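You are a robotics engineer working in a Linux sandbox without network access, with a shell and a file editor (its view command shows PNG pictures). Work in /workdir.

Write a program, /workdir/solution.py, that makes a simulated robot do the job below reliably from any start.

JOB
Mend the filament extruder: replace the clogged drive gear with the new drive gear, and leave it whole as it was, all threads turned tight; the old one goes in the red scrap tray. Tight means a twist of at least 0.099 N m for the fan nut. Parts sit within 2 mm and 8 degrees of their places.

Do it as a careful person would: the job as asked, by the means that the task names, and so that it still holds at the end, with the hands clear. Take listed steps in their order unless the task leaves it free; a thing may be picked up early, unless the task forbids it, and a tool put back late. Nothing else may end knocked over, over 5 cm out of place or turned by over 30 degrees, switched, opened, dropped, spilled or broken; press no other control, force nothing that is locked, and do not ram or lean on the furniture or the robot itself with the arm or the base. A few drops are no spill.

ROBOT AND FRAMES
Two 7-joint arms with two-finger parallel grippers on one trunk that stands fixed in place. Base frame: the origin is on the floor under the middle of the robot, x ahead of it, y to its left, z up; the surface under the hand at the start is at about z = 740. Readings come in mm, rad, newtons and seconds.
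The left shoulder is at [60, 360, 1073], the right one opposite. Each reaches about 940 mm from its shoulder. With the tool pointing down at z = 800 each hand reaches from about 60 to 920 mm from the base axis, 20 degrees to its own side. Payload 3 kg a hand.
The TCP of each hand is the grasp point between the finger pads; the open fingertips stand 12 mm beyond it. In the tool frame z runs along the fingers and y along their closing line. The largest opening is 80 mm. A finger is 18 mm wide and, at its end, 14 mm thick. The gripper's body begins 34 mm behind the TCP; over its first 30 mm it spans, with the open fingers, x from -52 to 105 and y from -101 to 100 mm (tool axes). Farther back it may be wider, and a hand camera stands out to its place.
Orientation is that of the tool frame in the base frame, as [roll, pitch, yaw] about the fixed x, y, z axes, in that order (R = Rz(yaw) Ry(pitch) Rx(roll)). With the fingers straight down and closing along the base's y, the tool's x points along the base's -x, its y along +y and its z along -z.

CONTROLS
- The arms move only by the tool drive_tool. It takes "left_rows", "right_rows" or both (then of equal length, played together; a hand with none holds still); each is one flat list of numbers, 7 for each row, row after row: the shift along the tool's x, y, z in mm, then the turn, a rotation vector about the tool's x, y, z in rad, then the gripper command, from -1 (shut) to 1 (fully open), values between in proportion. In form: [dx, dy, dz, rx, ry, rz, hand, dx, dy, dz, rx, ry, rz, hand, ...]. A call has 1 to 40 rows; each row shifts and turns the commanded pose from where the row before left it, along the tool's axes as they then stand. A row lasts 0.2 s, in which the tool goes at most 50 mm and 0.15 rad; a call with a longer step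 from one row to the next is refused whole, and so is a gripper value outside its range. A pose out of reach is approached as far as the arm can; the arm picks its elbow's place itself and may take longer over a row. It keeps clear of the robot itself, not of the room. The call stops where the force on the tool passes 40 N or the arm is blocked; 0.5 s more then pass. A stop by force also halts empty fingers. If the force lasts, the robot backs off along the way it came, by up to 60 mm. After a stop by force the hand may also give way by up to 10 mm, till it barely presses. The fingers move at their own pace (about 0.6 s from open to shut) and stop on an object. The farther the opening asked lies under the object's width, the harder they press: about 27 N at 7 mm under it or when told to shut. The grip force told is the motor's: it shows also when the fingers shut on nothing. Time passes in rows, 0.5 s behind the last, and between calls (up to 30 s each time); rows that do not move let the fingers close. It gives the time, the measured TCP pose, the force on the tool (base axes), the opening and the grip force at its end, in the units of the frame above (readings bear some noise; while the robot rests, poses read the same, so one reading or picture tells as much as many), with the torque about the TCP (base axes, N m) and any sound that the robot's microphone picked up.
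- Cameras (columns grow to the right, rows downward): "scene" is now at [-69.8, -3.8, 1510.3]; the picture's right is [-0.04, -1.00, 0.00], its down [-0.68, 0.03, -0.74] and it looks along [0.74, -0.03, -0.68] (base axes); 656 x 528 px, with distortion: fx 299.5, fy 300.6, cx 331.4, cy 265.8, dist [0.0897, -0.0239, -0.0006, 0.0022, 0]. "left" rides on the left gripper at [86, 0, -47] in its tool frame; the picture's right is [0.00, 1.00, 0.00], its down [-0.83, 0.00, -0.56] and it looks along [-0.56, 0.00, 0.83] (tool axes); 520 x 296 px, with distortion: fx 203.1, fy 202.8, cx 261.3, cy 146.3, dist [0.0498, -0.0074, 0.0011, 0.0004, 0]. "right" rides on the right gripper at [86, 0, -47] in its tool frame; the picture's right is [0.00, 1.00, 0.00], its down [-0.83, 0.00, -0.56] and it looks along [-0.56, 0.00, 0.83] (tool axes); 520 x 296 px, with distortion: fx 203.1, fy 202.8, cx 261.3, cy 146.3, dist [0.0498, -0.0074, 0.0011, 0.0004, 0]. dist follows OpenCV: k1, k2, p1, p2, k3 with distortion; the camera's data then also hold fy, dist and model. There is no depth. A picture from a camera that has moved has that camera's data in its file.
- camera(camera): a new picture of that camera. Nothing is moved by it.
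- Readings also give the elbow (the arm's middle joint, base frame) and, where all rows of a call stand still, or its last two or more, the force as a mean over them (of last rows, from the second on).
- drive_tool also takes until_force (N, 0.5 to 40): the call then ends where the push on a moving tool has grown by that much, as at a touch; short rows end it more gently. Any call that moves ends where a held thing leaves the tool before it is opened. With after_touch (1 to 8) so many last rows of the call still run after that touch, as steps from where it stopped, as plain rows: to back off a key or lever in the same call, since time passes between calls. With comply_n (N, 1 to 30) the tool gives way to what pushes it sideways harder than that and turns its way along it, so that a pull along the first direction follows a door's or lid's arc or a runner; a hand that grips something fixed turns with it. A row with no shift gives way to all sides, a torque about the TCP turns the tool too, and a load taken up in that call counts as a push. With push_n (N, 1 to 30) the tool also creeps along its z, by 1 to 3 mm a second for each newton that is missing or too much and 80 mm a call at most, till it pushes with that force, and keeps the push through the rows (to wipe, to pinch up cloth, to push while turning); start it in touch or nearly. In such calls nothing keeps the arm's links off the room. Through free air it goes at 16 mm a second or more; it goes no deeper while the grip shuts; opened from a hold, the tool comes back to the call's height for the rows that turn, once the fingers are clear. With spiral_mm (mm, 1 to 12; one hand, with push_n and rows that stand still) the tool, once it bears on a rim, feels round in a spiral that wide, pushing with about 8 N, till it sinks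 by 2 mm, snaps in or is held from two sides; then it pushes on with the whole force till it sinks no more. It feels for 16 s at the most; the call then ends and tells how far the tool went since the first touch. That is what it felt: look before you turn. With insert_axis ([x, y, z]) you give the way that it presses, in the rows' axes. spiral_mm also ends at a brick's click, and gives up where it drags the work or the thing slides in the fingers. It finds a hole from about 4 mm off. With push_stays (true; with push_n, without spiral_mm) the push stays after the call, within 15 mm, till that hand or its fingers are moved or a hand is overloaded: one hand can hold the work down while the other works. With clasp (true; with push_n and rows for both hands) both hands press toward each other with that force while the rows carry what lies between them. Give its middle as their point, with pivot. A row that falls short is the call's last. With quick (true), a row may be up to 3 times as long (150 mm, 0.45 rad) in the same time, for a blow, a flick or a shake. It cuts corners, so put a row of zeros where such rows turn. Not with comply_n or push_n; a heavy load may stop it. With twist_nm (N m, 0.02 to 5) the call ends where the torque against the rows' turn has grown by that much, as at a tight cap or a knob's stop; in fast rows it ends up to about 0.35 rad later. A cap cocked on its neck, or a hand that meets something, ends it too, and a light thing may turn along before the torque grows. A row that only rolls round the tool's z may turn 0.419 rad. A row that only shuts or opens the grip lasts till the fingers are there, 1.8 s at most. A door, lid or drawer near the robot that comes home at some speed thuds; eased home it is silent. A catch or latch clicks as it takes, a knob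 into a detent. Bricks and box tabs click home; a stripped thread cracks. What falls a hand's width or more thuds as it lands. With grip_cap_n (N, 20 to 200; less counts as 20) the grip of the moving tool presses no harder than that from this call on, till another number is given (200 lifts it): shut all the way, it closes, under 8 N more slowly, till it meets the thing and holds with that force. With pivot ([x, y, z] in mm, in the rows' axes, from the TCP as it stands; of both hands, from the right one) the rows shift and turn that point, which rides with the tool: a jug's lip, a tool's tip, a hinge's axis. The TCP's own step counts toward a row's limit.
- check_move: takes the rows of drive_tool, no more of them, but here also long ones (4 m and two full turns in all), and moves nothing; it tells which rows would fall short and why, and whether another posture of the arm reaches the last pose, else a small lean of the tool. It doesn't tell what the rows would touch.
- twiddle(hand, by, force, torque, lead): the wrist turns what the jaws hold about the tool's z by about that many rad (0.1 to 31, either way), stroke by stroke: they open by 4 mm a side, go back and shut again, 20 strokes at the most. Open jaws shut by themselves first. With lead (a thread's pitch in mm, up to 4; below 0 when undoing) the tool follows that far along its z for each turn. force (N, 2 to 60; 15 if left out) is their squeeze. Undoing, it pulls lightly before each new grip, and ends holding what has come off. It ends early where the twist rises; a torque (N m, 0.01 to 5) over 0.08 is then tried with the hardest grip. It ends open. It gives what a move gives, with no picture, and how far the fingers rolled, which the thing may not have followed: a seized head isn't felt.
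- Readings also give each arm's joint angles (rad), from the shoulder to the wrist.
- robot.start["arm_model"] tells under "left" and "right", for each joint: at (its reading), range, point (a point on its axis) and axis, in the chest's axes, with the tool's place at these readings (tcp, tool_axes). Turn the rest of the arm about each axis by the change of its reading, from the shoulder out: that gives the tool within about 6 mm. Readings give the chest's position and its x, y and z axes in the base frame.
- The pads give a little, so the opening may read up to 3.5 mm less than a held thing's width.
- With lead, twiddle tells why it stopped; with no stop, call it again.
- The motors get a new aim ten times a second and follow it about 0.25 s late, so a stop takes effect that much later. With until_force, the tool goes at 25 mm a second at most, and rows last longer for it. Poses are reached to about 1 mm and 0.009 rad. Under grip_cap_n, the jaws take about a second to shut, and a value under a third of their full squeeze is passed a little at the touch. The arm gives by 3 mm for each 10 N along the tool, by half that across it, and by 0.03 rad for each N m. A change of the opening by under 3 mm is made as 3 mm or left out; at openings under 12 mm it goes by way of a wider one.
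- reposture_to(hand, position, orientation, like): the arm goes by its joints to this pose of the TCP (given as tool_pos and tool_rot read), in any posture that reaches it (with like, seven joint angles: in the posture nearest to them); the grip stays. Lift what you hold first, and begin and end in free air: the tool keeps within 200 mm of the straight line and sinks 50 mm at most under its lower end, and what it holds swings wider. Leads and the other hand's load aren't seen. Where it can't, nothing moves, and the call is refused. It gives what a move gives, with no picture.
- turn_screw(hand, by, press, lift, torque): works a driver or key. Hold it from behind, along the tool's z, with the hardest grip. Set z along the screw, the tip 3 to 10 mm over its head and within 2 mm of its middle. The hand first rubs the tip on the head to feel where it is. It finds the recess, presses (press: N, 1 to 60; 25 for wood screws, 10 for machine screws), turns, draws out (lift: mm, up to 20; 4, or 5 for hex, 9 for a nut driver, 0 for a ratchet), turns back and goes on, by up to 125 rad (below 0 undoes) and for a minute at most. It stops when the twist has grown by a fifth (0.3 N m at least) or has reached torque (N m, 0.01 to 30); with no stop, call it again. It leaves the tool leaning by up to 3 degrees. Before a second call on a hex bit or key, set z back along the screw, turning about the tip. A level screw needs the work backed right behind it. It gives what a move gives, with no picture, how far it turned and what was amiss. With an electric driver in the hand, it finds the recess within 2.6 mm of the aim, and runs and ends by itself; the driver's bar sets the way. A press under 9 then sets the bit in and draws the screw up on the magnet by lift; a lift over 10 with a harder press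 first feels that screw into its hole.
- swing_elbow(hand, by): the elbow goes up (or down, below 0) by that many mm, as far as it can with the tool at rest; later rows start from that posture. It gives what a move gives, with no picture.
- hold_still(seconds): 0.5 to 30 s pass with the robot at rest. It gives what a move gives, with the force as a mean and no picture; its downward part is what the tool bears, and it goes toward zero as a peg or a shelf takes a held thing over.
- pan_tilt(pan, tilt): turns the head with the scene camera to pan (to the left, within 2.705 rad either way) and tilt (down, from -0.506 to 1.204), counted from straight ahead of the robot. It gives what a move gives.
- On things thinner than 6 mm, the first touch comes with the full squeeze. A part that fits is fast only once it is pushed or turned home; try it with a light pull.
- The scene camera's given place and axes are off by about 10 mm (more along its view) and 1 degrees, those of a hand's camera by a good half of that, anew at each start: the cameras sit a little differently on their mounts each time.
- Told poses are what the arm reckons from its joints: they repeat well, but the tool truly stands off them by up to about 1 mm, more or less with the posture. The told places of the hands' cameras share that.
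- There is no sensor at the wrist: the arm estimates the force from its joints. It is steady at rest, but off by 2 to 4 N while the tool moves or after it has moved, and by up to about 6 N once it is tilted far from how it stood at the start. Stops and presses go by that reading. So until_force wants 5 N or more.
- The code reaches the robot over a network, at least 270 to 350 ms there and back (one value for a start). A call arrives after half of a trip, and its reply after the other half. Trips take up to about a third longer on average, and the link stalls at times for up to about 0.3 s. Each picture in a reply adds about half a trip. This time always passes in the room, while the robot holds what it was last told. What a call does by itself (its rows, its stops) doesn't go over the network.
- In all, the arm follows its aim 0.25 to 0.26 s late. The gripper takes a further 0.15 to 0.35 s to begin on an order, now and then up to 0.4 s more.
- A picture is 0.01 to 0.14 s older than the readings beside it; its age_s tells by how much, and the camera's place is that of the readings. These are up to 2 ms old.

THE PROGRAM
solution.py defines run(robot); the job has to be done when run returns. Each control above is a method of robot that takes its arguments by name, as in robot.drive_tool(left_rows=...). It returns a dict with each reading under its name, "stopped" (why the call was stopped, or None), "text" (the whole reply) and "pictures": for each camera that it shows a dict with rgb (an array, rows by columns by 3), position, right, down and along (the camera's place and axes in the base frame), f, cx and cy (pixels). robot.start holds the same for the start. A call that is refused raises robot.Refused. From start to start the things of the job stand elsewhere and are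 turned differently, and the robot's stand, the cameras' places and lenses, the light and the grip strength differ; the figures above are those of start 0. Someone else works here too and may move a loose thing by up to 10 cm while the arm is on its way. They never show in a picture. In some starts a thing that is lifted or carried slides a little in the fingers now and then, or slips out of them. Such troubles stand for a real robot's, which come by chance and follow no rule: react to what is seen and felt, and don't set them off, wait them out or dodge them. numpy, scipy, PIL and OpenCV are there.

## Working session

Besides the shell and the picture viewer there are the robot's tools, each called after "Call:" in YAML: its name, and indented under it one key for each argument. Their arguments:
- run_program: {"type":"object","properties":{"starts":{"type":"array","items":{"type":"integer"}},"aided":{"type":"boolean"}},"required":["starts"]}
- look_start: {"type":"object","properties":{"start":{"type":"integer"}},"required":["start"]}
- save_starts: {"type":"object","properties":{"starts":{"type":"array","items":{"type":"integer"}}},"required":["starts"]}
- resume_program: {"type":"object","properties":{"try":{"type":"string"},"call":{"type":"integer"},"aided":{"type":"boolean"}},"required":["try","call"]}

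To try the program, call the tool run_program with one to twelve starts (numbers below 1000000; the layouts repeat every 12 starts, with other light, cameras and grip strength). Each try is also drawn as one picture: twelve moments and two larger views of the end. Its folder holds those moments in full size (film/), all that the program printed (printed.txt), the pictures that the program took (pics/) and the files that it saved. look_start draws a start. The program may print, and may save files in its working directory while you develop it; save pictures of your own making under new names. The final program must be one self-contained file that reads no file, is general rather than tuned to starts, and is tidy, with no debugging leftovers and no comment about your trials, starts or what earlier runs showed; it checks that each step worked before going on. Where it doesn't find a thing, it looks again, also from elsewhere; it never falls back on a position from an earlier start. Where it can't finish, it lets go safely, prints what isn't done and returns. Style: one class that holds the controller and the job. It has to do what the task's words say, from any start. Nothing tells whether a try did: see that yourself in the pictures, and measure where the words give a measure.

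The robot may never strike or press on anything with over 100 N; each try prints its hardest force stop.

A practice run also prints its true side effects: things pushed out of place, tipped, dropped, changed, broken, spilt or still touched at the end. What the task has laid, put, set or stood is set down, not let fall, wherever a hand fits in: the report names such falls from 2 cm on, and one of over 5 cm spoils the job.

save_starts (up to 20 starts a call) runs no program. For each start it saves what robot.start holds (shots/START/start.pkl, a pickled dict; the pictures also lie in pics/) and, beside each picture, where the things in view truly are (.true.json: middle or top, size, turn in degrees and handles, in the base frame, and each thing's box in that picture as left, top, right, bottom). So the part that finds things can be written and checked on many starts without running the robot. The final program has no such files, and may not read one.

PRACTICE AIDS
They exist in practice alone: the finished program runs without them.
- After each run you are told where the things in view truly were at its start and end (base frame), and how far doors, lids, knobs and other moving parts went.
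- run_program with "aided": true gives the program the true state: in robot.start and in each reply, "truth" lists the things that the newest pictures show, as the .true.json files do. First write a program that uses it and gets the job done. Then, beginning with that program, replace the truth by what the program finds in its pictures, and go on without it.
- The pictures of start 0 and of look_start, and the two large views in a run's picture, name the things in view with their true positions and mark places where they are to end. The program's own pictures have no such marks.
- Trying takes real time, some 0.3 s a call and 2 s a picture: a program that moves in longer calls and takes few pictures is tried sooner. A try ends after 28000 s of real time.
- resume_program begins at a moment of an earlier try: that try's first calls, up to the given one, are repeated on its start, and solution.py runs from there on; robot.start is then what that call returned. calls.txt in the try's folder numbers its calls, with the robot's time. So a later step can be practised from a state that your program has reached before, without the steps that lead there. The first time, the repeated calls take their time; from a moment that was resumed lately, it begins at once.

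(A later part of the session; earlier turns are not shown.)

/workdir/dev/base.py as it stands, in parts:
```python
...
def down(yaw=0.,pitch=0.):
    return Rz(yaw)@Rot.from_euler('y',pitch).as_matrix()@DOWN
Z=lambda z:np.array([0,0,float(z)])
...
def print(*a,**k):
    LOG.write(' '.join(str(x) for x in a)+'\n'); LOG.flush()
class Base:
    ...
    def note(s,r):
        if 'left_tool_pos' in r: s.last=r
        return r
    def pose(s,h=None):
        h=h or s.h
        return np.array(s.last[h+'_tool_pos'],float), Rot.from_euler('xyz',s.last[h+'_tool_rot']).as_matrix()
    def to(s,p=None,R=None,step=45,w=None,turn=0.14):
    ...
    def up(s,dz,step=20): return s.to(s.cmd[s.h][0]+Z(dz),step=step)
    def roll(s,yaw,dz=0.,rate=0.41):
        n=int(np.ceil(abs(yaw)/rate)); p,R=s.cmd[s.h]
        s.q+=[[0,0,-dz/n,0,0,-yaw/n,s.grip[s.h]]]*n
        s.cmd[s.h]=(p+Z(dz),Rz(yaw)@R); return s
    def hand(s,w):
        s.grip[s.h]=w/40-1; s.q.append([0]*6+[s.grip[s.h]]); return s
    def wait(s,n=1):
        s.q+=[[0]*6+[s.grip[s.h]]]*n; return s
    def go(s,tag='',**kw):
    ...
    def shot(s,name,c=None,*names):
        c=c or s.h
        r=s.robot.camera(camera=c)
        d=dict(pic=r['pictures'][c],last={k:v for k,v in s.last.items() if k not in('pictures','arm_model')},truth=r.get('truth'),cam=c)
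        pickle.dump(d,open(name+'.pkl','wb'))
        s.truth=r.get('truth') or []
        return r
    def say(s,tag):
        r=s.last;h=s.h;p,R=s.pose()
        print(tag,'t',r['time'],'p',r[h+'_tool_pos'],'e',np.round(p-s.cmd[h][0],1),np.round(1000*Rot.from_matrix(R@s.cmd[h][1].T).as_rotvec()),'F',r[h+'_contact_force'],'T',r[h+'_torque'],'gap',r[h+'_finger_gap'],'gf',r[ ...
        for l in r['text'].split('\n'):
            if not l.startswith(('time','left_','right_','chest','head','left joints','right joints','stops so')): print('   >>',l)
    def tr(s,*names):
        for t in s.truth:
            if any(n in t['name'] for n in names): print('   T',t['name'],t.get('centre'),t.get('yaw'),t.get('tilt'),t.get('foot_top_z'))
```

```bash
cd /workdir; cut -c1-170 runs/008_start7/log.txt | grep -v "^ t " | sed 's/ T \[[^]]*\]//; s/ q7 .*//' | grep -v "^out\|above"
```

```text
at t 314.7 p [714.1, 29.4, 817.1] e [-0.2 -0.1 -0.2] [ 1. -1. -2.] F [1.7, -0.9, 0.6] gap 19.4 gf 0.0
grip t 316.1 p [714.0, 29.3, 817.2] e [-0.3 -0.2 -0.1] [-0.  0. -2.] F [1.4, -1.4, -0.3] gap 11.3 gf 25.5
lift t 319.1 p [714.5, 28.7, 880.0] e [ 0.2 -0.8  0. ] [ 1. -1. -2.] F [1.8, 1.5, 0.1] gap 11.3 gf 25.8
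   T clogged drive gear [714.0, 29.0, 861.0] -89.0 1 [851.0, 872.0]
relay t 323.0 p [624.1, -31.0, 777.0] e [-0.2 -0.5  0. ] [ 4.  2. -8.] F [0.0, 0.1, 2.4] gap 11.3 gf 26.2
   T clogged drive gear [623.0, -31.0, 758.0] -43.0 0 [748.0, 769.0]
new  pre t 332.0 p [673.8, -183.7, 806.7] e [ 0.3  0.3 -0.3] [-3.  0. -2.] F [2.5, -1.1, 1.1] gap 23.5 gf 0.0
new  at t 334.1 p [673.6, -183.9, 776.9] e [ 0.1  0.1 -0.1] [-3.  0. -4.] F [0.4, -1.8, 0.4] gap 23.5 gf 0.0
grip t 336.0 p [673.6, -184.0, 776.9] e [ 0.1  0.  -0.1] [-3.  0. -4.] F [0.7, -1.8, 0.5] gap 11.3 gf 26.6
lift t 337.4 p [673.2, -184.0, 806.4] e [-0.3  0.  -0.6] [-3.  0. -4.] F [-0.9, 0.0, -2.8] gap 11.3 gf 26.1
   T new drive gear [673.0, -184.0, 788.0] -147.0 2 [778.0, 799.0]
relay t 341.1 p [624.5, -75.9, 776.9] e [ 0.2 -0.4 -0.1] [-3.  0. -4.] F [0.3, -1.1, 3.9] gap 11.3 gf 26.0
   T new drive gear [624.0, -76.0, 758.0] -147.0 0 [748.0, 769.0]
clog pre t 345.6 p [624.3, -30.7, 803.4] e [ 0.  -0.2 -0.6] [-3.  0. -4.] F [0.1, -1.9, 1.1] gap 24.2 gf 0.0
clog at t 347.7 p [624.5, -30.7, 773.4] e [ 0.2 -0.2 -0.6] [-3.  0. -4.] F [0.8, -1.3, -0.2] gap 24.2 gf 0.1
grip t 349.6 p [624.5, -30.6, 773.6] e [ 0.2 -0.1 -0.4] [-3.  0. -4.] F [0.8, -1.3, -0.1] gap 11.5 gf 26.2
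lift t 351.0 p [624.0, -30.7, 803.2] e [-0.3 -0.2 -0.8] [-3.  0. -4.] F [0.5, -1.5, -1.0] gap 11.5 gf 26.1
   T clogged drive gear [623.0, -31.0, 788.0] -43.0 0 [778.0, 799.0]
tray t 355.5 p [774.9, -160.6, 778.6] e [-0.1 -0.6  0.1] [-3.  0. -4.] F [0.7, -0.6, -0.1] gap 11.5 gf 25.5
   T clogged drive gear [774.0, -161.0, 762.0] -43.0 0 [752.0, 773.0]
   T red scrap tray None -90.0 None None
   T scrap tray [784.0, -151.0, 759.0] -90.0 0 [748.0, 770.0]
new  pre t 365.0 p [623.7, -76.1, 805.7] e [-0.6 -0.6 -1.6] [ 4.  2. -2.] F [0.0, 2.0, 1.2] gap 24.2 gf 0.0
new  at t 367.1 p [623.7, -75.8, 777.1] e [-0.6 -0.3 -0.2] [ 4.  2. -2.] F [-1.5, 1.8, 2.8] gap 24.2 gf 0.0
grip t 369.0 p [623.8, -75.8, 777.2] e [-0.5 -0.3 -0.1] [ 4. -0. -2.] F [-1.1, 1.8, 2.4] gap 11.3 gf 26.0
lift t 370.5 p [623.9, -75.8, 807.0] e [-0.4 -0.3 -0.3] [ 4.  2. -2.] F [0.4, 1.6, -0.7] gap 11.3 gf 26.3
   T new drive gear [624.0, -76.0, 788.0] -147.0 1 [778.0, 799.0]
new  in [0. 0. 0.] t 379.4 p [714.5, 29.1, 827.5] e [ 0.2 -0.4 -0.5] [4. 2. 1.] F [-1.2, 1.1, 0.5] gap 11.3 gf 26.1
   RESULT new  [0. 0. 0.] short by -0.5 None
new  in [ 0.7 -0.7  0. ] t 384.8 p [715.2, 28.0, 831.5] e [ 0.2 -0.8  3.5] [4. 2. 1.] F [2.4, 1.5, 2.7] gap 11.3 gf 26.1
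   >> stopped in row 9 (left hand): the force on the tool changed by as much as was asked; the commanded pose now lies on the row's line, as far along as the tool got
   resync
   RESULT new  [ 0.7 -0.7  0. ] short by 3.5 stopped in row 9 (left hand): the force on the tool changed by as much as was asked; the commanded pose now lies on the row's
   T new drive gear [714.0, 29.0, 824.0] 167.0 7 [812.0, 835.0]
home t 389.6 p [713.9, 29.8, 819.1] e [-0.4  0.3  0.1] [0. 0. 0.] F [1.2, 1.5, 1.4] gap 11.3 gf 26.0
   T new drive gear [713.0, 30.0, 801.0] 166.0 1 [790.0, 811.0]
press t 391.6 p [714.0, 29.5, 816.7] e [-0.3  0.   0.7] [0. 0. 0.] F [0.4, 2.3, 4.3] gap 11.3 gf 25.7
   T new drive gear [713.0, 30.0, 801.0] 166.0 1 [790.0, 811.0]
   T new drive gear [714.0, 29.0, 798.0] 166.0 0 [788.0, 809.0]
heat pre t 400.8 p [745.1, 259.9, 791.2] e [ 0.7 -0.3 -0.8] [ 0. -2. -6.] F [-0.2, -0.3, 1.9] gap 52.3 gf 0.2
heat at t 402.9 p [745.3, 259.9, 761.5] e [ 0.9 -0.3 -0.5] [ 0. -2. -6.] F [1.6, 1.3, 1.5] gap 52.3 gf 0.0
grip t 405.3 p [745.3, 259.9, 761.6] e [ 0.9 -0.3 -0.4] [-2. -2. -6.] F [1.6, 1.0, 1.6] gap 39.4 gf 25.9
lift t 406.7 p [745.0, 260.1, 791.7] e [ 0.6 -0.1 -0.3] [-2. -2. -6.] F [0.3, 1.5, -2.7] gap 39.4 gf 26.3
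   T heat sink [744.0, 260.0, 784.0] -90.0 0 [778.0, 789.0]
heat in [0. 0. 0.] t 414.3 p [714.2, 29.6, 861.1] e [-0.1  0.1  0.1] [ 0. -2. -6.] F [0.0, 2.5, 2.0] gap 39.4 gf 26.5
   RESULT heat [0. 0. 0.] short by 0.1 None
heat in [1. 0. 0.] t 419.4 p [715.2, 29.3, 861.4] e [-0.1 -0.2  0.4] [ 0. -2. -6.] F [2.6, 1.0, 1.7] gap 39.4 gf 26.0
   RESULT heat [1. 0. 0.] short by 0.4 None
heat in [1.5 0.  0. ] t 424.5 p [715.1, 29.1, 861.5] e [-0.7 -0.4  0.5] [ 0. -2. -6.] F [-0.2, 3.2, 2.7] gap 39.4 gf 25.7
   RESULT heat [1.5 0.  0. ] short by 0.5 None
heat in [2. 0. 0.] t 429.4 p [716.4, 29.0, 867.7] e [ 0.1 -0.5  6.7] [-2. -2. -6.] F [0.8, 0.7, 0.8] gap 39.4 gf 26.7
   >> stopped in row 7 (left hand): the force on the tool changed by as much as was asked; the commanded pose now lies on the row's line, as far along as the tool got
   resync
   RESULT heat [2. 0. 0.] short by 6.7 stopped in row 7 (left hand): the force on the tool changed by as much as was asked; the commanded pose now lies on the row's line,
   T heat sink [715.0, 29.0, 862.0] -90.0 0 [857.0, 868.0]
slide t 436.4 p [714.5, 29.7, 827.4] e [ 0.2  0.2 -0.6] [-0. -2.  0.] F [-0.7, 0.6, 3.7] gap 39.4 gf 25.4
seat t 438.2 p [714.6, 29.9, 824.6] e [0.3 0.4 1.6] [ 2. -2.  0.] F [-0.2, 1.7, 5.5] gap 39.4 gf 25.5
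rel t 439.6 p [713.7, 29.9, 822.7] e [-0.6  0.4 -0.3] [ 2. -2.  0.] F [0.6, 2.0, 2.9] gap 52.3 gf 0.0
   T heat sink [713.0, 30.0, 816.0] -90.0 0 [811.0, 822.0]
nylonA pre t 445.1 p [689.1, 220.7, 790.1] e [-0.6  0.5 -1.2] [-2.  2.  4.] F [0.6, 3.4, 1.6] gap 24.5 gf 0.0
nylonA at t 447.2 p [689.4, 220.6, 760.9] e [-0.3  0.4 -0.4] [-2.  2.  4.] F [-0.4, 1.2, 2.0] gap 24.5 gf 0.1
grip t 449.1 p [689.4, 220.5, 760.9] e [-0.3  0.3 -0.4] [-4.  2.  4.] F [-0.4, 1.3, 1.9] gap 11.3 gf 26.5
lift t 450.6 p [689.4, 220.9, 790.5] e [-0.3  0.7 -0.8] [-4.  2.  4.] F [0.2, 1.3, 2.2] gap 11.3 gf 26.2
   T nylon spacer [689.0, 266.0, 753.0] -83.0 0 [748.0, 758.0]
   T nylon spacer [689.0, 221.0, 783.0] -90.0 0 [778.0, 788.0]
nylonA in [0. 0. 0.] t 457.8 p [698.9, 45.2, 859.3] e [ 0.1  0.2 -1. ] [-4.  2.  4.] F [2.0, 2.1, 4.1] gap 11.3 gf 25.9
   RESULT nylonA [0. 0. 0.] short by -1.0 None
nylonA in [1. 0. 0.] t 462.6 p [699.7, 45.1, 865.3] e [-0.1  0.1  5. ] [-2.  2.  4.] F [0.7, 1.1, 2.3] gap 11.3 gf 25.9
   >> stopped in row 7 (left hand): the force on the tool changed by as much as was asked; the commanded pose now lies on the row's line, as far along as the tool got
   resync
   RESULT nylonA [1. 0. 0.] short by 5.0 stopped in row 7 (left hand): the force on the tool changed by as much as was asked; the commanded pose now lies on the row's lin
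   T nylon spacer [689.0, 266.0, 753.0] -83.0 0 [748.0, 758.0]
   T nylon spacer [699.0, 45.0, 863.0] -90.0 0 [858.0, 868.0]
slide t 469.0 p [699.1, 45.2, 838.1] e [ 0.3  0.2 -0.2] [-2. -0.  0.] F [0.4, 1.7, 3.4] gap 11.3 gf 25.8
seat t 471.2 p [699.0, 45.2, 834.8] e [0.2 0.2 1.5] [0. 0. 0.] F [-0.7, 2.1, 4.9] gap 11.3 gf 26.0
   >> stopped in row 5 (left hand): the force on the tool changed by as much as was asked; the commanded pose now lies on the row's line, as far along as the tool got
   resync
rel t 473.0 p [699.0, 45.2, 834.8] e [0. 0. 0.] [-2. -0.  0.] F [0.3, 1.3, 2.4] gap 24.2 gf 0.1
   T nylon spacer [689.0, 266.0, 753.0] -83.0 0 [748.0, 758.0]
   T nylon spacer [698.0, 45.0, 827.0] -90.0 0 [822.0, 832.0]
nylonB pre t 478.3 p [690.0, 265.0, 790.7] e [ 0.2 -0.6 -0.6] [-4.  2.  4.] F [1.2, 2.1, -0.7] gap 24.2 gf 0.1
nylonB at t 480.4 p [690.1, 264.7, 760.8] e [ 0.3 -0.9 -0.5] [-2.  2.  4.] F [2.0, 0.5, 2.1] gap 24.2 gf 0.0
grip t 482.3 p [690.0, 264.7, 760.8] e [ 0.2 -0.9 -0.5] [-4.  2.  4.] F [1.1, 0.0, 1.8] gap 11.3 gf 25.4
lift t 483.7 p [689.8, 265.2, 791.1] e [ 0.  -0.4 -0.2] [-4.  2.  4.] F [0.8, 1.5, 0.0] gap 11.3 gf 26.1
   T nylon spacer [689.0, 265.0, 784.0] -83.0 0 [779.0, 789.0]
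nylonB in [0. 0. 0.] t 491.4 p [730.2, 13.4, 860.6] e [ 0.4 -0.6  0.3] [-2.  2.  4.] F [0.8, 2.1, 1.5] gap 11.3 gf 26.6
   RESULT nylonB [0. 0. 0.] short by 0.3 None
nylonB in [0. 1. 0.] t 496.4 p [730.4, 14.5, 860.6] e [ 0.6 -0.5  0.3] [-2.  2.  4.] F [-1.2, 2.1, 1.7] gap 11.3 gf 26.2
   RESULT nylonB [0. 1. 0.] short by 0.3 None
nylonB in [0.  1.5 0. ] t 501.5 p [730.3, 14.5, 860.5] e [ 0.5 -1.   0.2] [-4.  2.  2.] F [2.1, -2.1, 0.7] gap 11.3 gf 26.0
   RESULT nylonB [0.  1.5 0. ] short by 0.2 None
nylonB in [0. 2. 0.] t 506.6 p [730.2, 14.7, 860.8] e [ 0.4 -1.3  0.5] [-4.  2.  4.] F [0.4, 0.0, 2.5] gap 11.3 gf 25.9
   RESULT nylonB [0. 2. 0.] short by 0.5 None
slide t 512.7 p [730.4, 13.4, 838.6] e [ 0.6 -0.6  0.3] [-2.  2.  4.] F [-0.6, 3.3, 2.0] gap 11.3 gf 26.4
seat t 514.5 p [730.4, 13.5, 834.9] e [ 0.6 -0.5  1.6] [-2.  2.  4.] F [1.9, 3.0, 3.6] gap 11.3 gf 25.6
rel t 515.9 p [730.3, 13.0, 834.8] e [ 0.5 -1.   1.5] [-2.  2.  4.] F [2.5, 2.0, 4.2] gap 24.0 gf 0.1
   T nylon spacer [729.0, 13.0, 827.0] -83.0 0 [822.0, 832.0]
   T nylon spacer [698.0, 45.0, 827.0] -90.0 0 [822.0, 832.0]
cool pre t 521.3 p [744.1, 194.5, 791.0] e [ 0.5 -0.4 -0.3] [-2.  3.  4.] F [0.3, 1.0, 0.6] gap 52.3 gf 0.1
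cool at t 523.4 p [744.2, 194.3, 761.4] e [ 0.6 -0.6  0.1] [-2.  2.  4.] F [-0.7, 1.9, 1.9] gap 52.3 gf 0.1
grip t 525.8 p [744.3, 194.4, 761.6] e [ 0.7 -0.5  0.3] [-2.  2.  4.] F [-0.9, 2.0, 2.1] gap 39.1 gf 26.3
lift t 527.2 p [743.9, 194.6, 791.1] e [ 0.3 -0.3 -0.2] [-2.  2.  4.] F [0.6, 0.1, 1.9] gap 39.1 gf 26.2
   T cooling fan [743.0, 195.0, 783.0] -90.0 0 [778.0, 788.0]
cool in [0. 0. 0.] t 534.4 p [714.9, 28.8, 860.9] e [ 0.6 -0.7  0.6] [-2.  2.  4.] F [1.1, 1.0, 1.0] gap 39.1 gf 25.7
   RESULT cool [0. 0. 0.] short by 0.6 None
cool in [1. 0. 0.] t 539.1 p [716.0, 28.7, 867.5] e [ 0.7 -0.8  7.2] [-2.  2.  4.] F [2.5, 2.5, 2.0] gap 39.1 gf 25.9
   >> stopped in row 6 (left hand): the force on the tool changed by as much as was asked; the commanded pose now lies on the row's line, as far along as the tool got
   resync
   RESULT cool [1. 0. 0.] short by 7.2 stopped in row 6 (left hand): the force on the tool changed by as much as was asked; the commanded pose now lies on the row's line,
   T cooling fan [715.0, 29.0, 861.0] -90.0 0 [856.0, 866.0]
slide t 544.7 p [714.3, 29.4, 849.0] e [ 0.  -0.1  0.7] [0. 0. 0.] F [2.0, 1.4, 0.6] gap 39.1 gf 25.7
seat t 546.5 p [714.3, 29.7, 845.6] e [0.  0.2 2.3] [0. 0. 0.] F [2.0, 2.6, 4.2] gap 39.1 gf 26.1
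rel t 547.9 p [714.1, 29.7, 843.5] e [-0.2  0.2  0.2] [0. 0. 0.] F [1.7, 2.9, 0.7] gap 52.3 gf 0.0
   T cooling fan [714.0, 29.0, 837.0] -90.0 0 [832.0, 842.0]
guard pre t 554.5 p [745.9, 129.3, 791.7] e [0.6 0.1 0.7] [-2. -2. -7.] F [1.3, 2.5, 1.7] gap 52.3 gf 0.0
guard at t 556.6 p [745.5, 129.8, 761.7] e [0.2 0.6 0.7] [-2. -2. -7.] F [0.5, 1.5, 0.8] gap 52.3 gf 0.0
grip t 559.0 p [745.5, 129.8, 761.7] e [0.2 0.6 0.7] [-2. -2. -7.] F [0.6, 1.7, 0.8] gap 38.9 gf 26.3
lift t 560.4 p [745.6, 129.1, 791.1] e [ 0.3 -0.1  0.1] [-2. -2. -7.] F [1.1, 0.3, 0.0] gap 38.9 gf 25.7
   T fan guard [745.0, 129.0, 780.0] -90.0 0 [777.0, 783.0]
guard in [0. 0. 0.] t 567.6 p [713.9, 29.6, 860.8] e [-0.4  0.1  0.8] [-2. -2. -7.] F [-1.1, 1.6, 1.4] gap 38.9 gf 26.4
   RESULT guard [0. 0. 0.] short by 0.8 None
guard in [1. 0. 0.] t 572.4 p [715.1, 30.4, 867.6] e [-0.2  0.9  7.6] [-2. -2. -6.] F [1.2, 2.1, 1.5] gap 38.9 gf 26.0
   >> stopped in row 7 (left hand): the force on the tool changed by as much as was asked; the commanded pose now lies on the row's line, as far along as the tool got
   resync
   RESULT guard [1. 0. 0.] short by 7.6 stopped in row 7 (left hand): the force on the tool changed by as much as was asked; the commanded pose now lies on the row's line
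   T fan guard [715.0, 30.0, 858.0] -90.0 0 [856.0, 861.0]
slide t 577.2 p [714.2, 29.5, 857.9] e [-0.1  0.  -0.1] [-0. -0. -1.] F [0.4, 1.1, 0.0] gap 38.9 gf 25.7
seat t 579.0 p [714.4, 29.2, 855.4] e [ 0.1 -0.3  2.4] [-0. -0.  1.] F [0.5, 0.6, 5.3] gap 38.9 gf 25.7
rel t 580.4 p [714.3, 29.3, 853.0] e [ 0.  -0.2  0. ] [-0. -0.  1.] F [0.9, -0.4, 1.8] gap 51.8 gf 0.1
   T fan guard [714.0, 29.0, 844.0] -90.0 0 [842.0, 847.0]
nutA pre t 586.8 p [643.5, 159.6, 792.0] e [-0.2  0.1  0. ] [-4. -0.  2.] F [1.2, 2.7, -0.7] gap 25.9 gf 0.1
nutA at t 588.9 p [644.0, 159.1, 762.1] e [ 0.3 -0.4  0.1] [-4. -0.  2.] F [2.8, 3.2, 2.3] gap 25.9 gf 0.0
grip t 590.8 p [644.0, 159.1, 762.1] e [ 0.3 -0.4  0.1] [-4. -0.  2.] F [2.7, 3.1, 2.4] gap 15.1 gf 26.1
lift t 592.2 p [643.8, 159.4, 792.1] e [ 0.1 -0.1  0.1] [-4. -0.  2.] F [0.8, 0.6, 0.0] gap 15.1 gf 26.2
nut over t 595.7 p [698.7, 44.5, 885.6] e [-0.1 -0.5  0.6] [ 0.  3. -5.] F [1.1, 2.9, 1.1] gap 15.1 gf 26.0
   T fan nut [645.0, 206.0, 754.0] 144.0 0 [748.0, 761.0]
   T fan nut [699.0, 44.0, 878.0] -133.0 0 [871.0, 884.0]
```

```bash
cd /workdir; tail -3 runs/008_start7/calls.txt | cut -c1-200; cat > dev/exp7.py <<'EOF'
def run(robot):
    b=Base(robot)
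    C=np.array([714.3,29.5,0])
    A=C+[-15.5,15.5,0]; B=C+[15.5,-15.5,0]
    def look(n='x'): b.shot(n); b.tr('nut')
    def thread(N,name):
        b.to(N+Z(872),step=8).wait().go('above'); b.to(N+Z(862),step=1.5).go('touch',until_force=6); look(name+'_touch')
        for i in range(10):
            b.roll(-5.4,-0.6); r=b.go('stroke%d'%i,twist_nm=0.12); look(name+'_s%d'%i)
            if r['stopped']: break
            if i<2:
                z0=b.pose()[0][2]; f0=b.last['left_contact_force'][2]
                b.up(3).wait().go('pull'); print('dz',b.pose()[0][2]-z0,'df',b.last['left_contact_force'][2]-f0); b.up(-3)
            b.hand(25).roll(5.4).hand(0).go('back')
    thread(A,'A')
    def reyaw(y0):
        b.hand(25).go(); R=b.cmd['left'][1]; print('q7',b.last['left_joint angles'][6]); b.roll(y0+0.5-b.last['left_joint angles'][6]).go('reyaw'); b.hand(0).go('regrip')
    reyaw(1.0); look()
    b.note(robot.hold_still(seconds=1)); b.say('rest')
    for i in range(8): b.roll(-0.05).wait(2).go('step%d'%i); look()
    for i in range(6): b.roll(-0.25).wait(2).go('big%d'%i); look()
    b.hand(26).up(25).go('off'); look()
    P=np.array([645.2,205.8,0])
    b.to(P+Z(885),down(0)).to(P+Z(790),step=40).to(P+Z(762),step=10).wait().hand(0).go('gripB'); b.to(P+Z(885),step=40).to(B+Z(885)).roll(1.4).wait().go()
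    thread(B,'B')
    reyaw(0.); b.hand(25).go()
    b.note(robot.twiddle(hand='left',by=3.0,torque=0.15,lead=0.7)); b.say('twiddle'); look()
    b.note(robot.twiddle(hand='left',by=3.0,torque=0.25,lead=0.7)); b.say('twiddle'); look()
    b.cmd['left']=b.pose(); b.hand(26).up(30).go('off'); look()
EOF
cat dev/base.py dev/exp7.py > solution.py
```

```text
336 592.5 s camera
337 595.7 s drive_tool
338 596.0 s camera
```

Call:
resume_program:
  try: "008_start7"
  call: 337
  aided: true

```text
start 7: the program ran to its end; ended at 670 s after 57 calls; force stops 0; side effects: none; picture: runs/009_start7/film.png
truly, at the start (base frame, mm): new drive gear middle [674.0, -184.0, 758.0], turned -147.0 degrees; heat sink middle [715.0, 30.0, 816.0], turned -90.0 degrees; nylon spacer middle [699.0, 45.0, 827.0], turned -90.0 degrees; cooling fan middle [715.0, 30.0, 837.0], turned -90.0 degrees; fan guard middle [715.0, 30.0, 844.0], turned -90.0 degrees; fan nut middle [730.0, 14.0, 853.0], turned -90.0 degrees; fan nut middle [699.0, 45.0, 853.0], turned -90.0 degrees; red scrap tray top [785.0, -150.0, 752.0], turned -90.0 degrees; extruder motor middle [690.0, 19.0, 801.0], turned -90.0 degrees
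truly, at the end (base frame, mm): new drive gear middle [714.0, 29.0, 798.0], turned 166.0 degrees; heat sink middle [714.0, 30.0, 816.0], turned -90.0 degrees; nylon spacer middle [729.0, 13.0, 827.0], turned -83.0 degrees; nylon spacer middle [698.0, 45.0, 827.0], turned -90.0 degrees; cooling fan middle [714.0, 29.0, 837.0], turned -90.0 degrees; fan guard middle [714.0, 29.0, 844.0], turned -90.0 degrees; fan nut middle [669.0, 127.0, 754.0], turned -137.0 degrees; fan nut middle [698.0, 45.0, 857.0], turned 27.0 degrees; clogged drive gear middle [774.0, -161.0, 762.0], turned -43.0 degrees; red scrap tray top [784.0, -151.0, 752.0], turned -90.0 degrees; extruder motor middle [689.0, 18.0, 801.0], turned -90.0 degrees; teal kit board middle [754.0, 29.0, 762.0], turned -90.0 degrees; scrap tray middle [784.0, -151.0, 759.0], turned -90.0 degrees; band t-shirt middle [1026.0, 150.0, 775.0], its own corners (two of the hem, then the upper outer ends) [[945.0, 155.0, 742.0], [1021.0, 173.0, 741.0], [1042.0, 52.0, 741.0], [965.0, 223.0, 743.0]], the middle of its top edge [1118.0, 98.0, 742.0], 17% lying open; extruder leaflet middle [1026.0, -238.0, 873.0], turned -91.0 degrees
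```

```bash
cd /workdir; cut -c1-260 runs/009_start7/log.txt
```

```text
above t 597.1 p [699.0, 44.9, 871.0] e [ 0.2 -0.1 -1. ] [-0. -2.  9.] F [1.1, 1.5, 2.0] T [-0.28, -0.14, 0.13] gap 15.1 gf 25.4 q7 1.777
touch t 598.9 p [698.4, 44.9, 867.0] e [-0.4 -0.1  5. ] [-0. -0.  9.] F [0.0, 2.3, 2.4] T [-0.37, -0.18, 0.16] gap 14.9 gf 25.9 q7 1.775
   >> stopped in row 5 (left hand): the force on the tool changed by as much as was asked; the commanded pose now lies on the row's line, as far along as the tool got
   resync
   T fan nut [645.0, 206.0, 754.0] 144.0 0 [748.0, 761.0]
   T fan nut [698.0, 45.0, 857.0] -131.0 0 [851.0, 864.0]
stroke0 t 601.3 p [698.8, 44.6, 866.9] e [ 0.4 -0.3  0.5] [ 3.000e+00 -2.000e+00 -2.506e+03] F [0.4, 1.0, -0.3] T [0.01, -0.01, 0.14] gap 14.9 gf 25.6 q7 0.295
   >> stopped in row 6 (left hand): the torque grew by the amount asked; the commanded pose is now the measured one
   resync
   T fan nut [645.0, 206.0, 754.0] 144.0 0 [748.0, 761.0]
   T fan nut [698.0, 45.0, 857.0] 137.0 0 [851.0, 864.0]
 t 603.0 p [698.9, 44.6, 866.9] e [0.1 0.  0. ] [ -0.  -1. -11.] F [0.4, 0.8, -0.3] T [0.03, -0.05, 0.14] gap 25.0 gf 0.1 q7 0.286
q7 0.286
reyaw t 604.4 p [699.1, 44.3, 866.8] e [ 0.3 -0.3 -0.1] [-4. -1. -7.] F [0.8, 2.4, 0.3] T [-0.22, -0.17, 0.03] gap 25.0 gf 0.0 q7 1.396
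regrip t 605.8 p [698.9, 44.9, 866.8] e [ 0.1  0.3 -0.1] [-3.  1. -9.] F [0.7, 1.3, 0.6] T [-0.06, -0.01, 0.03] gap 15.1 gf 25.9 q7 1.393
   T fan nut [645.0, 206.0, 754.0] 144.0 0 [748.0, 761.0]
   T fan nut [698.0, 45.0, 857.0] 136.0 0 [851.0, 864.0]
rest t 608.1 p [698.9, 44.9, 866.9] e [0.1 0.3 0. ] [-3.  1. -9.] F [0.6, 1.5, 0.5] T [-0.04, -0.03, 0.04] gap 15.1 gf 25.8 q7 1.393
step0 t 609.5 p [698.9, 44.9, 866.8] e [ 0.1  0.3 -0.1] [-3.  1. -6.] F [1.7, 2.7, 0.7] T [-0.15, -0.14, 0.03] gap 15.1 gf 25.9 q7 1.351
   T fan nut [645.0, 206.0, 754.0] 144.0 0 [748.0, 761.0]
   T fan nut [698.0, 45.0, 857.0] 133.0 0 [851.0, 864.0]
step1 t 611.4 p [698.9, 44.9, 866.8] e [ 0.1  0.3 -0.1] [ -4.  -1. -11.] F [1.5, 2.0, 0.3] T [-0.06, -0.1, 0.05] gap 15.1 gf 26.0 q7 1.299
   T fan nut [645.0, 206.0, 754.0] 144.0 0 [748.0, 761.0]
   T fan nut [698.0, 45.0, 857.0] 130.0 0 [851.0, 864.0]
step2 t 613.3 p [698.9, 44.9, 866.8] e [ 0.1  0.3 -0.1] [ -4.  -0. -10.] F [0.1, 0.0, 0.3] T [0.08, -0.29, 0.07] gap 15.1 gf 25.8 q7 1.253
   T fan nut [645.0, 206.0, 754.0] 144.0 0 [748.0, 761.0]
   T fan nut [698.0, 45.0, 857.0] 127.0 0 [851.0, 864.0]
step3 t 615.2 p [698.9, 44.8, 866.8] e [ 0.1  0.2 -0.1] [ -4.  -0. -11.] F [1.3, 1.3, -0.2] T [0.01, -0.16, 0.09] gap 15.1 gf 26.0 q7 1.208
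   T fan nut [645.0, 206.0, 754.0] 144.0 0 [748.0, 761.0]
   T fan nut [698.0, 45.0, 857.0] 124.0 0 [851.0, 864.0]
step4 t 617.1 p [698.9, 44.8, 866.8] e [ 0.1  0.2 -0.1] [-4.  0. -6.] F [0.4, 1.1, -1.0] T [-0.02, -0.23, 0.1] gap 15.1 gf 26.5 q7 1.166
   T fan nut [645.0, 206.0, 754.0] 144.0 0 [748.0, 761.0]
   T fan nut [698.0, 45.0, 857.0] 122.0 0 [851.0, 864.0]
step5 t 619.0 p [698.9, 44.8, 866.8] e [ 0.1  0.2 -0.1] [-4.  0. -5.] F [0.8, 1.1, -1.6] T [-0.14, -0.13, 0.07] gap 15.1 gf 26.3 q7 1.122
   T fan nut [645.0, 206.0, 754.0] 144.0 0 [748.0, 761.0]
   T fan nut [698.0, 45.0, 857.0] 119.0 0 [851.0, 864.0]
step6 t 620.9 p [698.9, 44.8, 866.8] e [ 0.1  0.2 -0.1] [-4.  1. -8.] F [2.1, 1.4, 0.0] T [-0.1, -0.01, 0.13] gap 15.1 gf 26.0 q7 1.075
   T fan nut [645.0, 206.0, 754.0] 144.0 0 [748.0, 761.0]
   T fan nut [698.0, 45.0, 857.0] 116.0 0 [851.0, 864.0]
step7 t 622.8 p [699.0, 44.8, 866.8] e [ 0.2  0.2 -0.1] [-3.  2. -5.] F [1.4, 2.1, -1.5] T [-0.13, -0.01, 0.13] gap 15.1 gf 26.6 q7 1.031
   T fan nut [645.0, 206.0, 754.0] 144.0 0 [748.0, 761.0]
   T fan nut [698.0, 45.0, 857.0] 113.0 0 [851.0, 864.0]
big0 t 624.7 p [699.0, 44.7, 866.8] e [ 0.2  0.1 -0.1] [ -3.   2. -10.] F [1.4, -0.7, 0.6] T [-0.01, 0.01, 0.06] gap 15.1 gf 26.4 q7 0.799
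   T fan nut [645.0, 206.0, 754.0] 144.0 0 [748.0, 761.0]
   T fan nut [698.0, 45.0, 857.0] 99.0 0 [851.0, 864.0]
big1 t 626.6 p [699.0, 44.6, 866.7] e [ 0.2  0.  -0.2] [ -1.   3. -11.] F [2.4, 1.4, 0.9] T [-0.18, 0.2, 0.1] gap 15.1 gf 25.8 q7 0.571
   T fan nut [645.0, 206.0, 754.0] 144.0 0 [748.0, 761.0]
   T fan nut [698.0, 45.0, 857.0] 84.0 0 [851.0, 864.0]
big2 t 628.5 p [699.1, 44.5, 866.7] e [ 0.3 -0.1 -0.2] [-1.  3. -7.] F [1.6, 1.8, 0.4] T [-0.15, 0.0, 0.09] gap 15.1 gf 26.2 q7 0.344
   T fan nut [645.0, 206.0, 754.0] 144.0 0 [748.0, 761.0]
   T fan nut [698.0, 45.0, 857.0] 70.0 0 [851.0, 864.0]
big3 t 630.4 p [699.0, 44.5, 866.7] e [ 0.2 -0.1 -0.2] [-1.  4. -6.] F [2.3, 1.5, 2.5] T [-0.11, 0.15, 0.2] gap 15.1 gf 26.5 q7 0.117
   T fan nut [645.0, 206.0, 754.0] 144.0 0 [748.0, 761.0]
   T fan nut [698.0, 45.0, 857.0] 56.0 0 [851.0, 864.0]
big4 t 632.3 p [699.0, 44.4, 866.7] e [ 0.2 -0.2 -0.2] [ 0.  4. -6.] F [3.1, 0.5, 2.1] T [-0.04, 0.23, 0.22] gap 15.1 gf 26.0 q7 -0.112
   T fan nut [645.0, 206.0, 754.0] 144.0 0 [748.0, 761.0]
   T fan nut [698.0, 45.0, 857.0] 42.0 0 [851.0, 864.0]
big5 t 634.2 p [698.7, 44.6, 866.7] e [-0.1  0.  -0.2] [ 2.  3. -5.] F [2.1, -1.2, 1.3] T [0.13, 0.04, 0.24] gap 15.1 gf 25.8 q7 -0.339
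   T fan nut [645.0, 206.0, 754.0] 144.0 0 [748.0, 761.0]
   T fan nut [698.0, 45.0, 857.0] 27.0 0 [851.0, 864.0]
off t 636.3 p [698.8, 43.9, 892.5] e [ 0.  -0.7  0.6] [ 2.  3. -5.] F [1.9, 0.8, 2.1] T [-0.16, -0.05, 0.24] gap 26.2 gf 0.2 q7 -0.344
   T fan nut [645.0, 206.0, 754.0] 144.0 0 [748.0, 761.0]
   T fan nut [698.0, 45.0, 857.0] 27.0 0 [851.0, 864.0]
gripB t 641.2 p [647.0, 207.1, 762.4] e [1.8 1.3 0.4] [ 4. -0. -7.] F [0.4, -0.1, 1.3] T [-0.04, -0.15, 0.18] gap 15.1 gf 25.6 q7 0.293
 t 643.5 p [689.9, 105.9, 885.1] e [-39.9  91.9   0.1] [    2.     5. -1407.] F [1.6, 0.3, 2.4] T [-0.05, 0.08, 0.23] gap 0.0 gf 20.0 q7 0.417
   >> heard: thud
   >> stopped in row 7 (left hand): the held thing left the tool; the commanded pose is now the measured one
   resync
above t 647.1 p [729.5, 13.3, 871.0] e [-0.3 -0.7 -1. ] [-1.  0.  0.] F [1.2, 2.3, 1.6] T [-0.28, 0.15, 0.22] gap 0.0 gf 20.0 q7 0.51
touch t 649.5 p [729.9, 13.0, 866.9] e [ 0.1 -1.   4.9] [-1. -2.  1.] F [0.8, 1.0, 1.2] T [-0.03, 0.07, 0.15] gap 0.0 gf 20.2 q7 0.51
   >> stopped in row 7 (left hand): the force on the tool changed by as much as was asked; the commanded pose now lies on the row's line, as far along as the tool got
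   resync
   T fan nut [669.0, 127.0, 754.0] -137.0 180 [748.0, 761.0]
   T fan nut [698.0, 45.0, 857.0] 27.0 0 [851.0, 864.0]
stroke0 t 653.6 p [729.4, 13.4, 866.9] e [-0.5  0.4  0.6] [   2.   -6. 1314.] F [0.4, 2.0, 1.5] T [-0.34, -0.13, 0.33] gap 0.0 gf 20.1 q7 -3.32
   >> stopped in row 12 (left hand): the torque grew by the amount asked; the commanded pose is now the measured one
   resync
   T fan nut [669.0, 127.0, 754.0] -137.0 180 [748.0, 761.0]
   T fan nut [698.0, 45.0, 857.0] 27.0 0 [851.0, 864.0]
 t 655.5 p [729.3, 12.9, 867.1] e [-0.1 -0.5  0.2] [0. 0. 0.] F [0.3, 1.9, 1.7] T [-0.36, -0.12, 0.32] gap 25.0 gf 0.1 q7 -3.32
q7 -3.32
reyaw t 658.3 p [729.5, 12.4, 867.7] e [ 0.1 -1.   0.8] [ 3. -1.  4.] F [0.6, 1.2, -0.3] T [-0.36, -0.07, 0.11] gap 25.0 gf 0.0 q7 0.251
regrip t 659.7 p [729.2, 13.0, 867.1] e [-0.2 -0.4  0.2] [ 5. -1.  1.] F [0.5, 0.7, 1.9] T [-0.35, -0.11, 0.09] gap 0.0 gf 20.4 q7 0.248
 t 661.2 p [729.1, 13.0, 867.0] e [-0.3 -0.4  0.1] [ 5. -1.  1.] F [0.4, 0.7, 2.0] T [-0.37, -0.14, 0.11] gap 25.0 gf 0.2 q7 0.248
twiddle t 664.4 p [729.1, 13.0, 867.0] e [-0.3 -0.4  0.1] [ 5. -1.  1.] F [0.4, 0.7, 1.9] T [-0.36, -0.14, 0.1] gap 0.0 gf 14.9 q7 0.248
   >> fingers rolled: 0.0
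   >> strokes: 0
   >> stopped: the jaws are shut, and hold nothing
   T fan nut [669.0, 127.0, 754.0] -137.0 180 [748.0, 761.0]
   T fan nut [698.0, 45.0, 857.0] 27.0 0 [851.0, 864.0]
twiddle t 667.2 p [729.1, 13.0, 867.0] e [-0.3 -0.4  0.1] [ 5. -1.  1.] F [0.4, 0.8, 2.0] T [-0.37, -0.13, 0.1] gap 0.0 gf 15.4 q7 0.248
   >> fingers rolled: 0.0
   >> strokes: 0
   >> stopped: the jaws are shut, and hold nothing
   T fan nut [669.0, 127.0, 754.0] -137.0 180 [748.0, 761.0]
   T fan nut [698.0, 45.0, 857.0] 27.0 0 [851.0, 864.0]
off t 669.5 p [729.0, 12.9, 897.6] e [-0.1 -0.1  0.6] [-2.  1. -0.] F [0.7, 3.0, 1.5] T [-0.41, -0.1, 0.19] gap 25.9 gf 0.0 q7 0.246
   T fan nut [669.0, 127.0, 754.0] -137.0 180 [748.0, 761.0]
   T fan nut [698.0, 45.0, 857.0] 27.0 0 [851.0, 864.0]
```

```bash
cd /workdir; tail -2 runs/009_start7/calls.txt | cut -c1-200; cat > dev/exp8.py <<'EOF'
def run(robot):
    b=Base(robot)
    C=np.array([714.2,29.4,0])
    A=C+[-15.5,15.5,0]; B=C+[15.5,-15.5,0]
    def look(n='x'): b.shot(n); b.tr('nut')
    def fix(tag='fix'):
        p,R=b.cmd[b.h]; b.cmd[b.h]=b.pose(); b.to(p,R).wait().go(tag)
    b.to(A+Z(890),down(0),w=25).roll(1.4).wait().go(); fix(); b.to(A+Z(864),step=10).wait().go('at')
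    for i in range(6):
        b.hand(0).roll(-5.4,-0.6).go('stroke%d'%i); look('A%d'%i)
        b.hand(25).roll(5.4)
    b.hand(0).go('grip',grip_cap_n=20)
    for i in range(17):
        b.roll(-0.3).wait(2).go('step%d'%i); look()
    b.hand(25).go('open'); b.roll(5.1).go('back')
    b.up(30).go(); look('A_end')
EOF
cat dev/base.py dev/exp8.py > solution.py
```

```text
393 669.5 s drive_tool
394 669.8 s camera
```

Call:
resume_program:
  try: "009_start7"
  call: 394
  aided: true

```text
start 7: the program ran to its end; ended at 776 s after 54 calls; force stops 0; side effects: none; picture: runs/010_start7/film.png
truly, at the start (base frame, mm): new drive gear middle [674.0, -184.0, 758.0], turned -147.0 degrees; heat sink middle [715.0, 30.0, 816.0], turned -90.0 degrees; nylon spacer middle [699.0, 45.0, 827.0], turned -90.0 degrees; cooling fan middle [715.0, 30.0, 837.0], turned -90.0 degrees; fan guard middle [715.0, 30.0, 844.0], turned -90.0 degrees; fan nut middle [730.0, 14.0, 853.0], turned -90.0 degrees; fan nut middle [699.0, 45.0, 853.0], turned -90.0 degrees; red scrap tray top [785.0, -150.0, 752.0], turned -90.0 degrees; extruder motor middle [690.0, 19.0, 801.0], turned -90.0 degrees
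truly, at the end (base frame, mm): new drive gear middle [714.0, 30.0, 798.0], turned 166.0 degrees; heat sink middle [713.0, 30.0, 816.0], turned -90.0 degrees; nylon spacer middle [729.0, 14.0, 827.0], turned -83.0 degrees; nylon spacer middle [698.0, 45.0, 827.0], turned -90.0 degrees; cooling fan middle [714.0, 29.0, 837.0], turned -90.0 degrees; fan guard middle [714.0, 29.0, 844.0], turned -90.0 degrees; fan nut middle [645.0, 206.0, 754.0], turned 144.0 degrees; fan nut middle [698.0, 45.0, 853.0], turned -135.0 degrees; clogged drive gear middle [774.0, -161.0, 762.0], turned -43.0 degrees; red scrap tray top [784.0, -150.0, 752.0], turned -90.0 degrees; extruder motor middle [689.0, 19.0, 801.0], turned -90.0 degrees; teal kit board middle [753.0, 30.0, 762.0], turned -90.0 degrees; scrap tray middle [784.0, -150.0, 759.0], turned -90.0 degrees; band t-shirt middle [1026.0, 150.0, 775.0], its own corners (two of the hem, then the upper outer ends) [[945.0, 155.0, 742.0], [1021.0, 173.0, 741.0], [1042.0, 52.0, 741.0], [965.0, 223.0, 743.0]], the middle of its top edge [1118.0, 98.0, 742.0], 17% lying open; extruder leaflet middle [1026.0, -238.0, 873.0], turned -91.0 degrees
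```

```bash
cd /workdir; cut -c1-200 runs/010_start7/log.txt | grep -v "645.0, 206"; cat runs/010_start7/printed.txt | head; ls runs/010_start7 | head -30
```

```text
 t 678.2 p [698.1, 44.8, 889.8] e [-0.6 -0.1 -0.2] [ 3. -0. -2.] F [0.4, 0.1, 0.1] T [-0.2, -0.18, 0.16] gap 25.9 gf 0.0 q7 1.422
fix t 679.5 p [698.2, 45.0, 889.9] e [-0.5  0.1 -0.1] [ 3. -0. -3.] F [0.3, 0.1, 0.1] T [-0.16, -0.18, 0.18] gap 25.9 gf 0.0 q7 1.419
at t 681.1 p [698.7, 45.5, 864.2] e [0.  0.6 0.2] [ 3. -0. -3.] F [2.5, -0.2, 1.0] T [-0.05, 0.07, 0.25] gap 25.9 gf 0.1 q7 1.412
stroke0 t 685.4 p [698.4, 45.4, 864.3] e [-0.3  0.5  0.9] [-3. -0. -1.] F [0.8, 1.9, 2.4] T [-0.28, -0.06, 0.2] gap 14.9 gf 26.0 q7 -3.592
   T fan nut [699.0, 45.0, 857.0] 111.0 0 [850.0, 863.0]
stroke1 t 694.8 p [698.6, 45.3, 863.4] e [-0.1  0.4  0.6] [0. 3. 1.] F [0.8, 1.0, 0.1] T [-0.12, -0.03, 0.23] gap 14.9 gf 26.1 q7 -3.592
   T fan nut [699.0, 45.0, 856.0] 162.0 0 [850.0, 863.0]
stroke2 t 703.8 p [698.8, 45.3, 864.9] e [0.1 0.4 2.7] [-1. -2. -2.] F [-2.1, 2.5, 4.1] T [-0.27, -0.12, -0.01] gap 15.1 gf 25.9 q7 -3.594
   T fan nut [699.0, 45.0, 855.0] -148.0 0 [849.0, 862.0]
stroke3 t 713.0 p [698.4, 45.4, 863.8] e [-0.3  0.5  2.2] [-3. -0. -2.] F [0.6, 1.2, 0.2] T [-0.23, 0.11, 0.12] gap 15.1 gf 26.2 q7 -3.587
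   T fan nut [699.0, 45.0, 855.0] -97.0 0 [848.0, 861.0]
stroke4 t 721.3 p [698.5, 45.3, 863.7] e [-0.2  0.4  2.7] [-0.  0. -1.] F [0.4, 1.6, 1.0] T [-0.21, 0.04, 0.0] gap 15.1 gf 25.7 q7 -3.585
   T fan nut [699.0, 45.0, 854.0] -46.0 0 [848.0, 861.0]
stroke5 t 729.7 p [698.6, 45.5, 863.7] e [-0.1  0.6  3.3] [ 0.  3. -2.] F [0.8, 2.7, 0.2] T [-0.2, 0.11, 0.07] gap 15.1 gf 25.7 q7 -3.576
   T fan nut [699.0, 45.0, 854.0] 6.0 1 [847.0, 861.0]
grip t 735.8 p [698.6, 44.9, 863.7] e [-0.1  0.   3.3] [-5.  7. -2.] F [-0.8, -0.9, 0.7] T [-0.2, -0.23, 0.08] gap 15.1 gf 18.0 q7 1.419
step0 t 737.3 p [698.5, 45.0, 863.6] e [-0.2  0.1  3.2] [-2.  3. -3.] F [0.7, -1.0, 2.1] T [-0.16, 0.02, 0.14] gap 15.1 gf 17.2 q7 1.134
   T fan nut [698.0, 45.0, 854.0] -11.0 0 [847.0, 860.0]
step1 t 739.2 p [698.5, 44.9, 863.5] e [-0.2  0.   3.1] [ 0.  5. -2.] F [0.7, 0.9, 2.0] T [-0.12, -0.01, 0.1] gap 15.1 gf 17.2 q7 0.848
   T fan nut [698.0, 45.0, 853.0] -28.0 0 [847.0, 860.0]
step2 t 741.1 p [698.5, 44.9, 863.5] e [-0.2  0.   3.1] [ 0.  5. -2.] F [1.8, -0.9, 0.3] T [-0.22, -0.01, -0.06] gap 15.1 gf 17.7 q7 0.569
   T fan nut [698.0, 45.0, 853.0] -46.0 0 [847.0, 860.0]
step3 t 743.0 p [698.6, 44.9, 863.5] e [-0.1  0.   3.1] [ 1.  4. -4.] F [2.3, -1.6, -0.2] T [-0.43, 0.11, 0.18] gap 15.1 gf 17.7 q7 0.29
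   T fan nut [698.0, 45.0, 853.0] -63.0 0 [847.0, 860.0]
step4 t 744.9 p [698.4, 44.7, 863.4] e [-0.3 -0.2  3. ] [ 2.  2. -4.] F [-0.4, -0.5, 1.8] T [-0.31, -0.35, 0.2] gap 15.1 gf 17.6 q7 0.003
   T fan nut [698.0, 45.0, 853.0] -80.0 0 [847.0, 860.0]
step5 t 746.8 p [698.3, 44.6, 863.4] e [-0.4 -0.3  3. ] [ 2.  1. -2.] F [1.4, -2.4, 1.4] T [-0.25, -0.09, 0.37] gap 15.1 gf 18.4 q7 -0.272
   T fan nut [698.0, 45.0, 853.0] -97.0 0 [847.0, 860.0]
step6 t 748.7 p [698.3, 44.6, 863.4] e [-0.4 -0.3  3. ] [-0.  0. -2.] F [-1.2, -2.3, -1.0] T [0.01, -0.1, 0.24] gap 15.1 gf 17.2 q7 -0.557
   T fan nut [698.0, 45.0, 853.0] -114.0 0 [847.0, 860.0]
step7 t 750.6 p [698.2, 44.8, 863.5] e [-0.5 -0.1  3.1] [-3.  0.  1.] F [-1.1, -0.3, -0.8] T [-0.19, -0.08, 0.15] gap 14.9 gf 17.0 q7 -0.829
   T fan nut [698.0, 45.0, 853.0] -127.0 0 [847.0, 860.0]
step8 t 752.5 p [698.3, 44.9, 863.5] e [-0.4  0.   3.1] [-0.  2.  0.] F [0.7, 1.4, 0.8] T [-0.21, 0.14, 0.2] gap 15.4 gf 17.6 q7 -1.114
   T fan nut [698.0, 45.0, 853.0] -130.0 0 [847.0, 860.0]
step9 t 754.4 p [698.0, 44.7, 863.4] e [-0.7 -0.2  3. ] [3. 1. 3.] F [1.6, 2.4, 1.7] T [-0.36, -0.01, 0.13] gap 15.4 gf 17.6 q7 -1.379
   T fan nut [698.0, 45.0, 853.0] -132.0 0 [847.0, 860.0]
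step10 t 756.3 p [698.3, 45.1, 863.4] e [-0.4  0.2  3. ] [ 5. -1.  1.] F [0.9, 1.1, 2.0] T [-0.14, -0.21, 0.15] gap 14.9 gf 16.8 q7 -1.649
   T fan nut [698.0, 45.0, 853.0] -133.0 0 [847.0, 860.0]
step11 t 758.2 p [698.4, 45.2, 863.4] e [-0.3  0.3  3. ] [-3.  4.  1.] F [0.3, 1.4, 1.5] T [-0.19, -0.13, 0.09] gap 15.4 gf 18.0 q7 -1.944
   T fan nut [698.0, 45.0, 853.0] -134.0 0 [847.0, 860.0]
step12 t 760.8 p [698.7, 45.1, 863.4] e [0.  0.2 3. ] [ 0.  3. -1.] F [0.6, 0.2, 1.9] T [-0.08, -0.12, -0.1] gap 15.4 gf 17.4 q7 -2.213
   T fan nut [698.0, 45.0, 853.0] -134.0 0 [847.0, 860.0]
step13 t 762.7 p [698.9, 45.1, 863.9] e [0.2 0.2 3.5] [ 1. -2. -4.] F [3.3, 0.5, -0.1] T [-0.33, 0.01, 0.08] gap 14.9 gf 17.2 q7 -2.482
   T fan nut [698.0, 45.0, 853.0] -135.0 0 [847.0, 860.0]
step14 t 764.6 p [699.1, 45.0, 864.4] e [0.4 0.1 4. ] [ 1.  5. -4.] F [-0.7, 0.6, 0.8] T [-0.26, -0.06, 0.09] gap 15.4 gf 17.6 q7 -2.766
   resync
   T fan nut [698.0, 45.0, 853.0] -135.0 0 [847.0, 860.0]
step15 t 766.5 p [699.4, 45.0, 864.6] e [0.3 0.  0.2] [-3. -2.  0.] F [-0.8, -0.3, 0.7] T [-0.29, -0.21, 0.12] gap 15.1 gf 17.5 q7 -3.035
   T fan nut [698.0, 45.0, 853.0] -135.0 0 [847.0, 860.0]
step16 t 769.2 p [698.4, 45.1, 864.6] e [-0.7  0.1  0.2] [-3. -4.  4.] F [0.5, 2.1, 1.8] T [-0.34, 0.12, 0.24] gap 15.1 gf 17.5 q7 -3.299
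   T fan nut [698.0, 45.0, 853.0] -135.0 0 [847.0, 860.0]
open t 771.1 p [698.4, 45.1, 863.6] e [-0.7  0.1 -0.8] [-3. -4.  4.] F [0.2, 2.6, 1.2] T [-0.36, 0.09, 0.24] gap 25.2 gf 0.0 q7 -3.299
back t 774.5 p [698.6, 45.4, 864.2] e [-0.5  0.4 -0.2] [-4.  4. 12.] F [0.0, 2.2, 0.4] T [-0.33, -0.16, 0.03] gap 25.2 gf 0.0 q7 1.428
 t 775.8 p [698.8, 45.8, 893.9] e [-0.3  0.8 -0.5] [-4.  4.  4.] F [0.3, 2.0, -0.6] T [-0.27, 0.05, 0.13] gap 25.2 gf 0.0 q7 1.433
   T fan nut [698.0, 45.0, 853.0] -135.0 0 [847.0, 860.0]
A0.pkl
A1.pkl
A2.pkl
A3.pkl
A4.pkl
A5.pkl
A_end.pkl
calls.txt
film
film.png
log.txt
pics
printed.txt
solution.py
x.pkl
```

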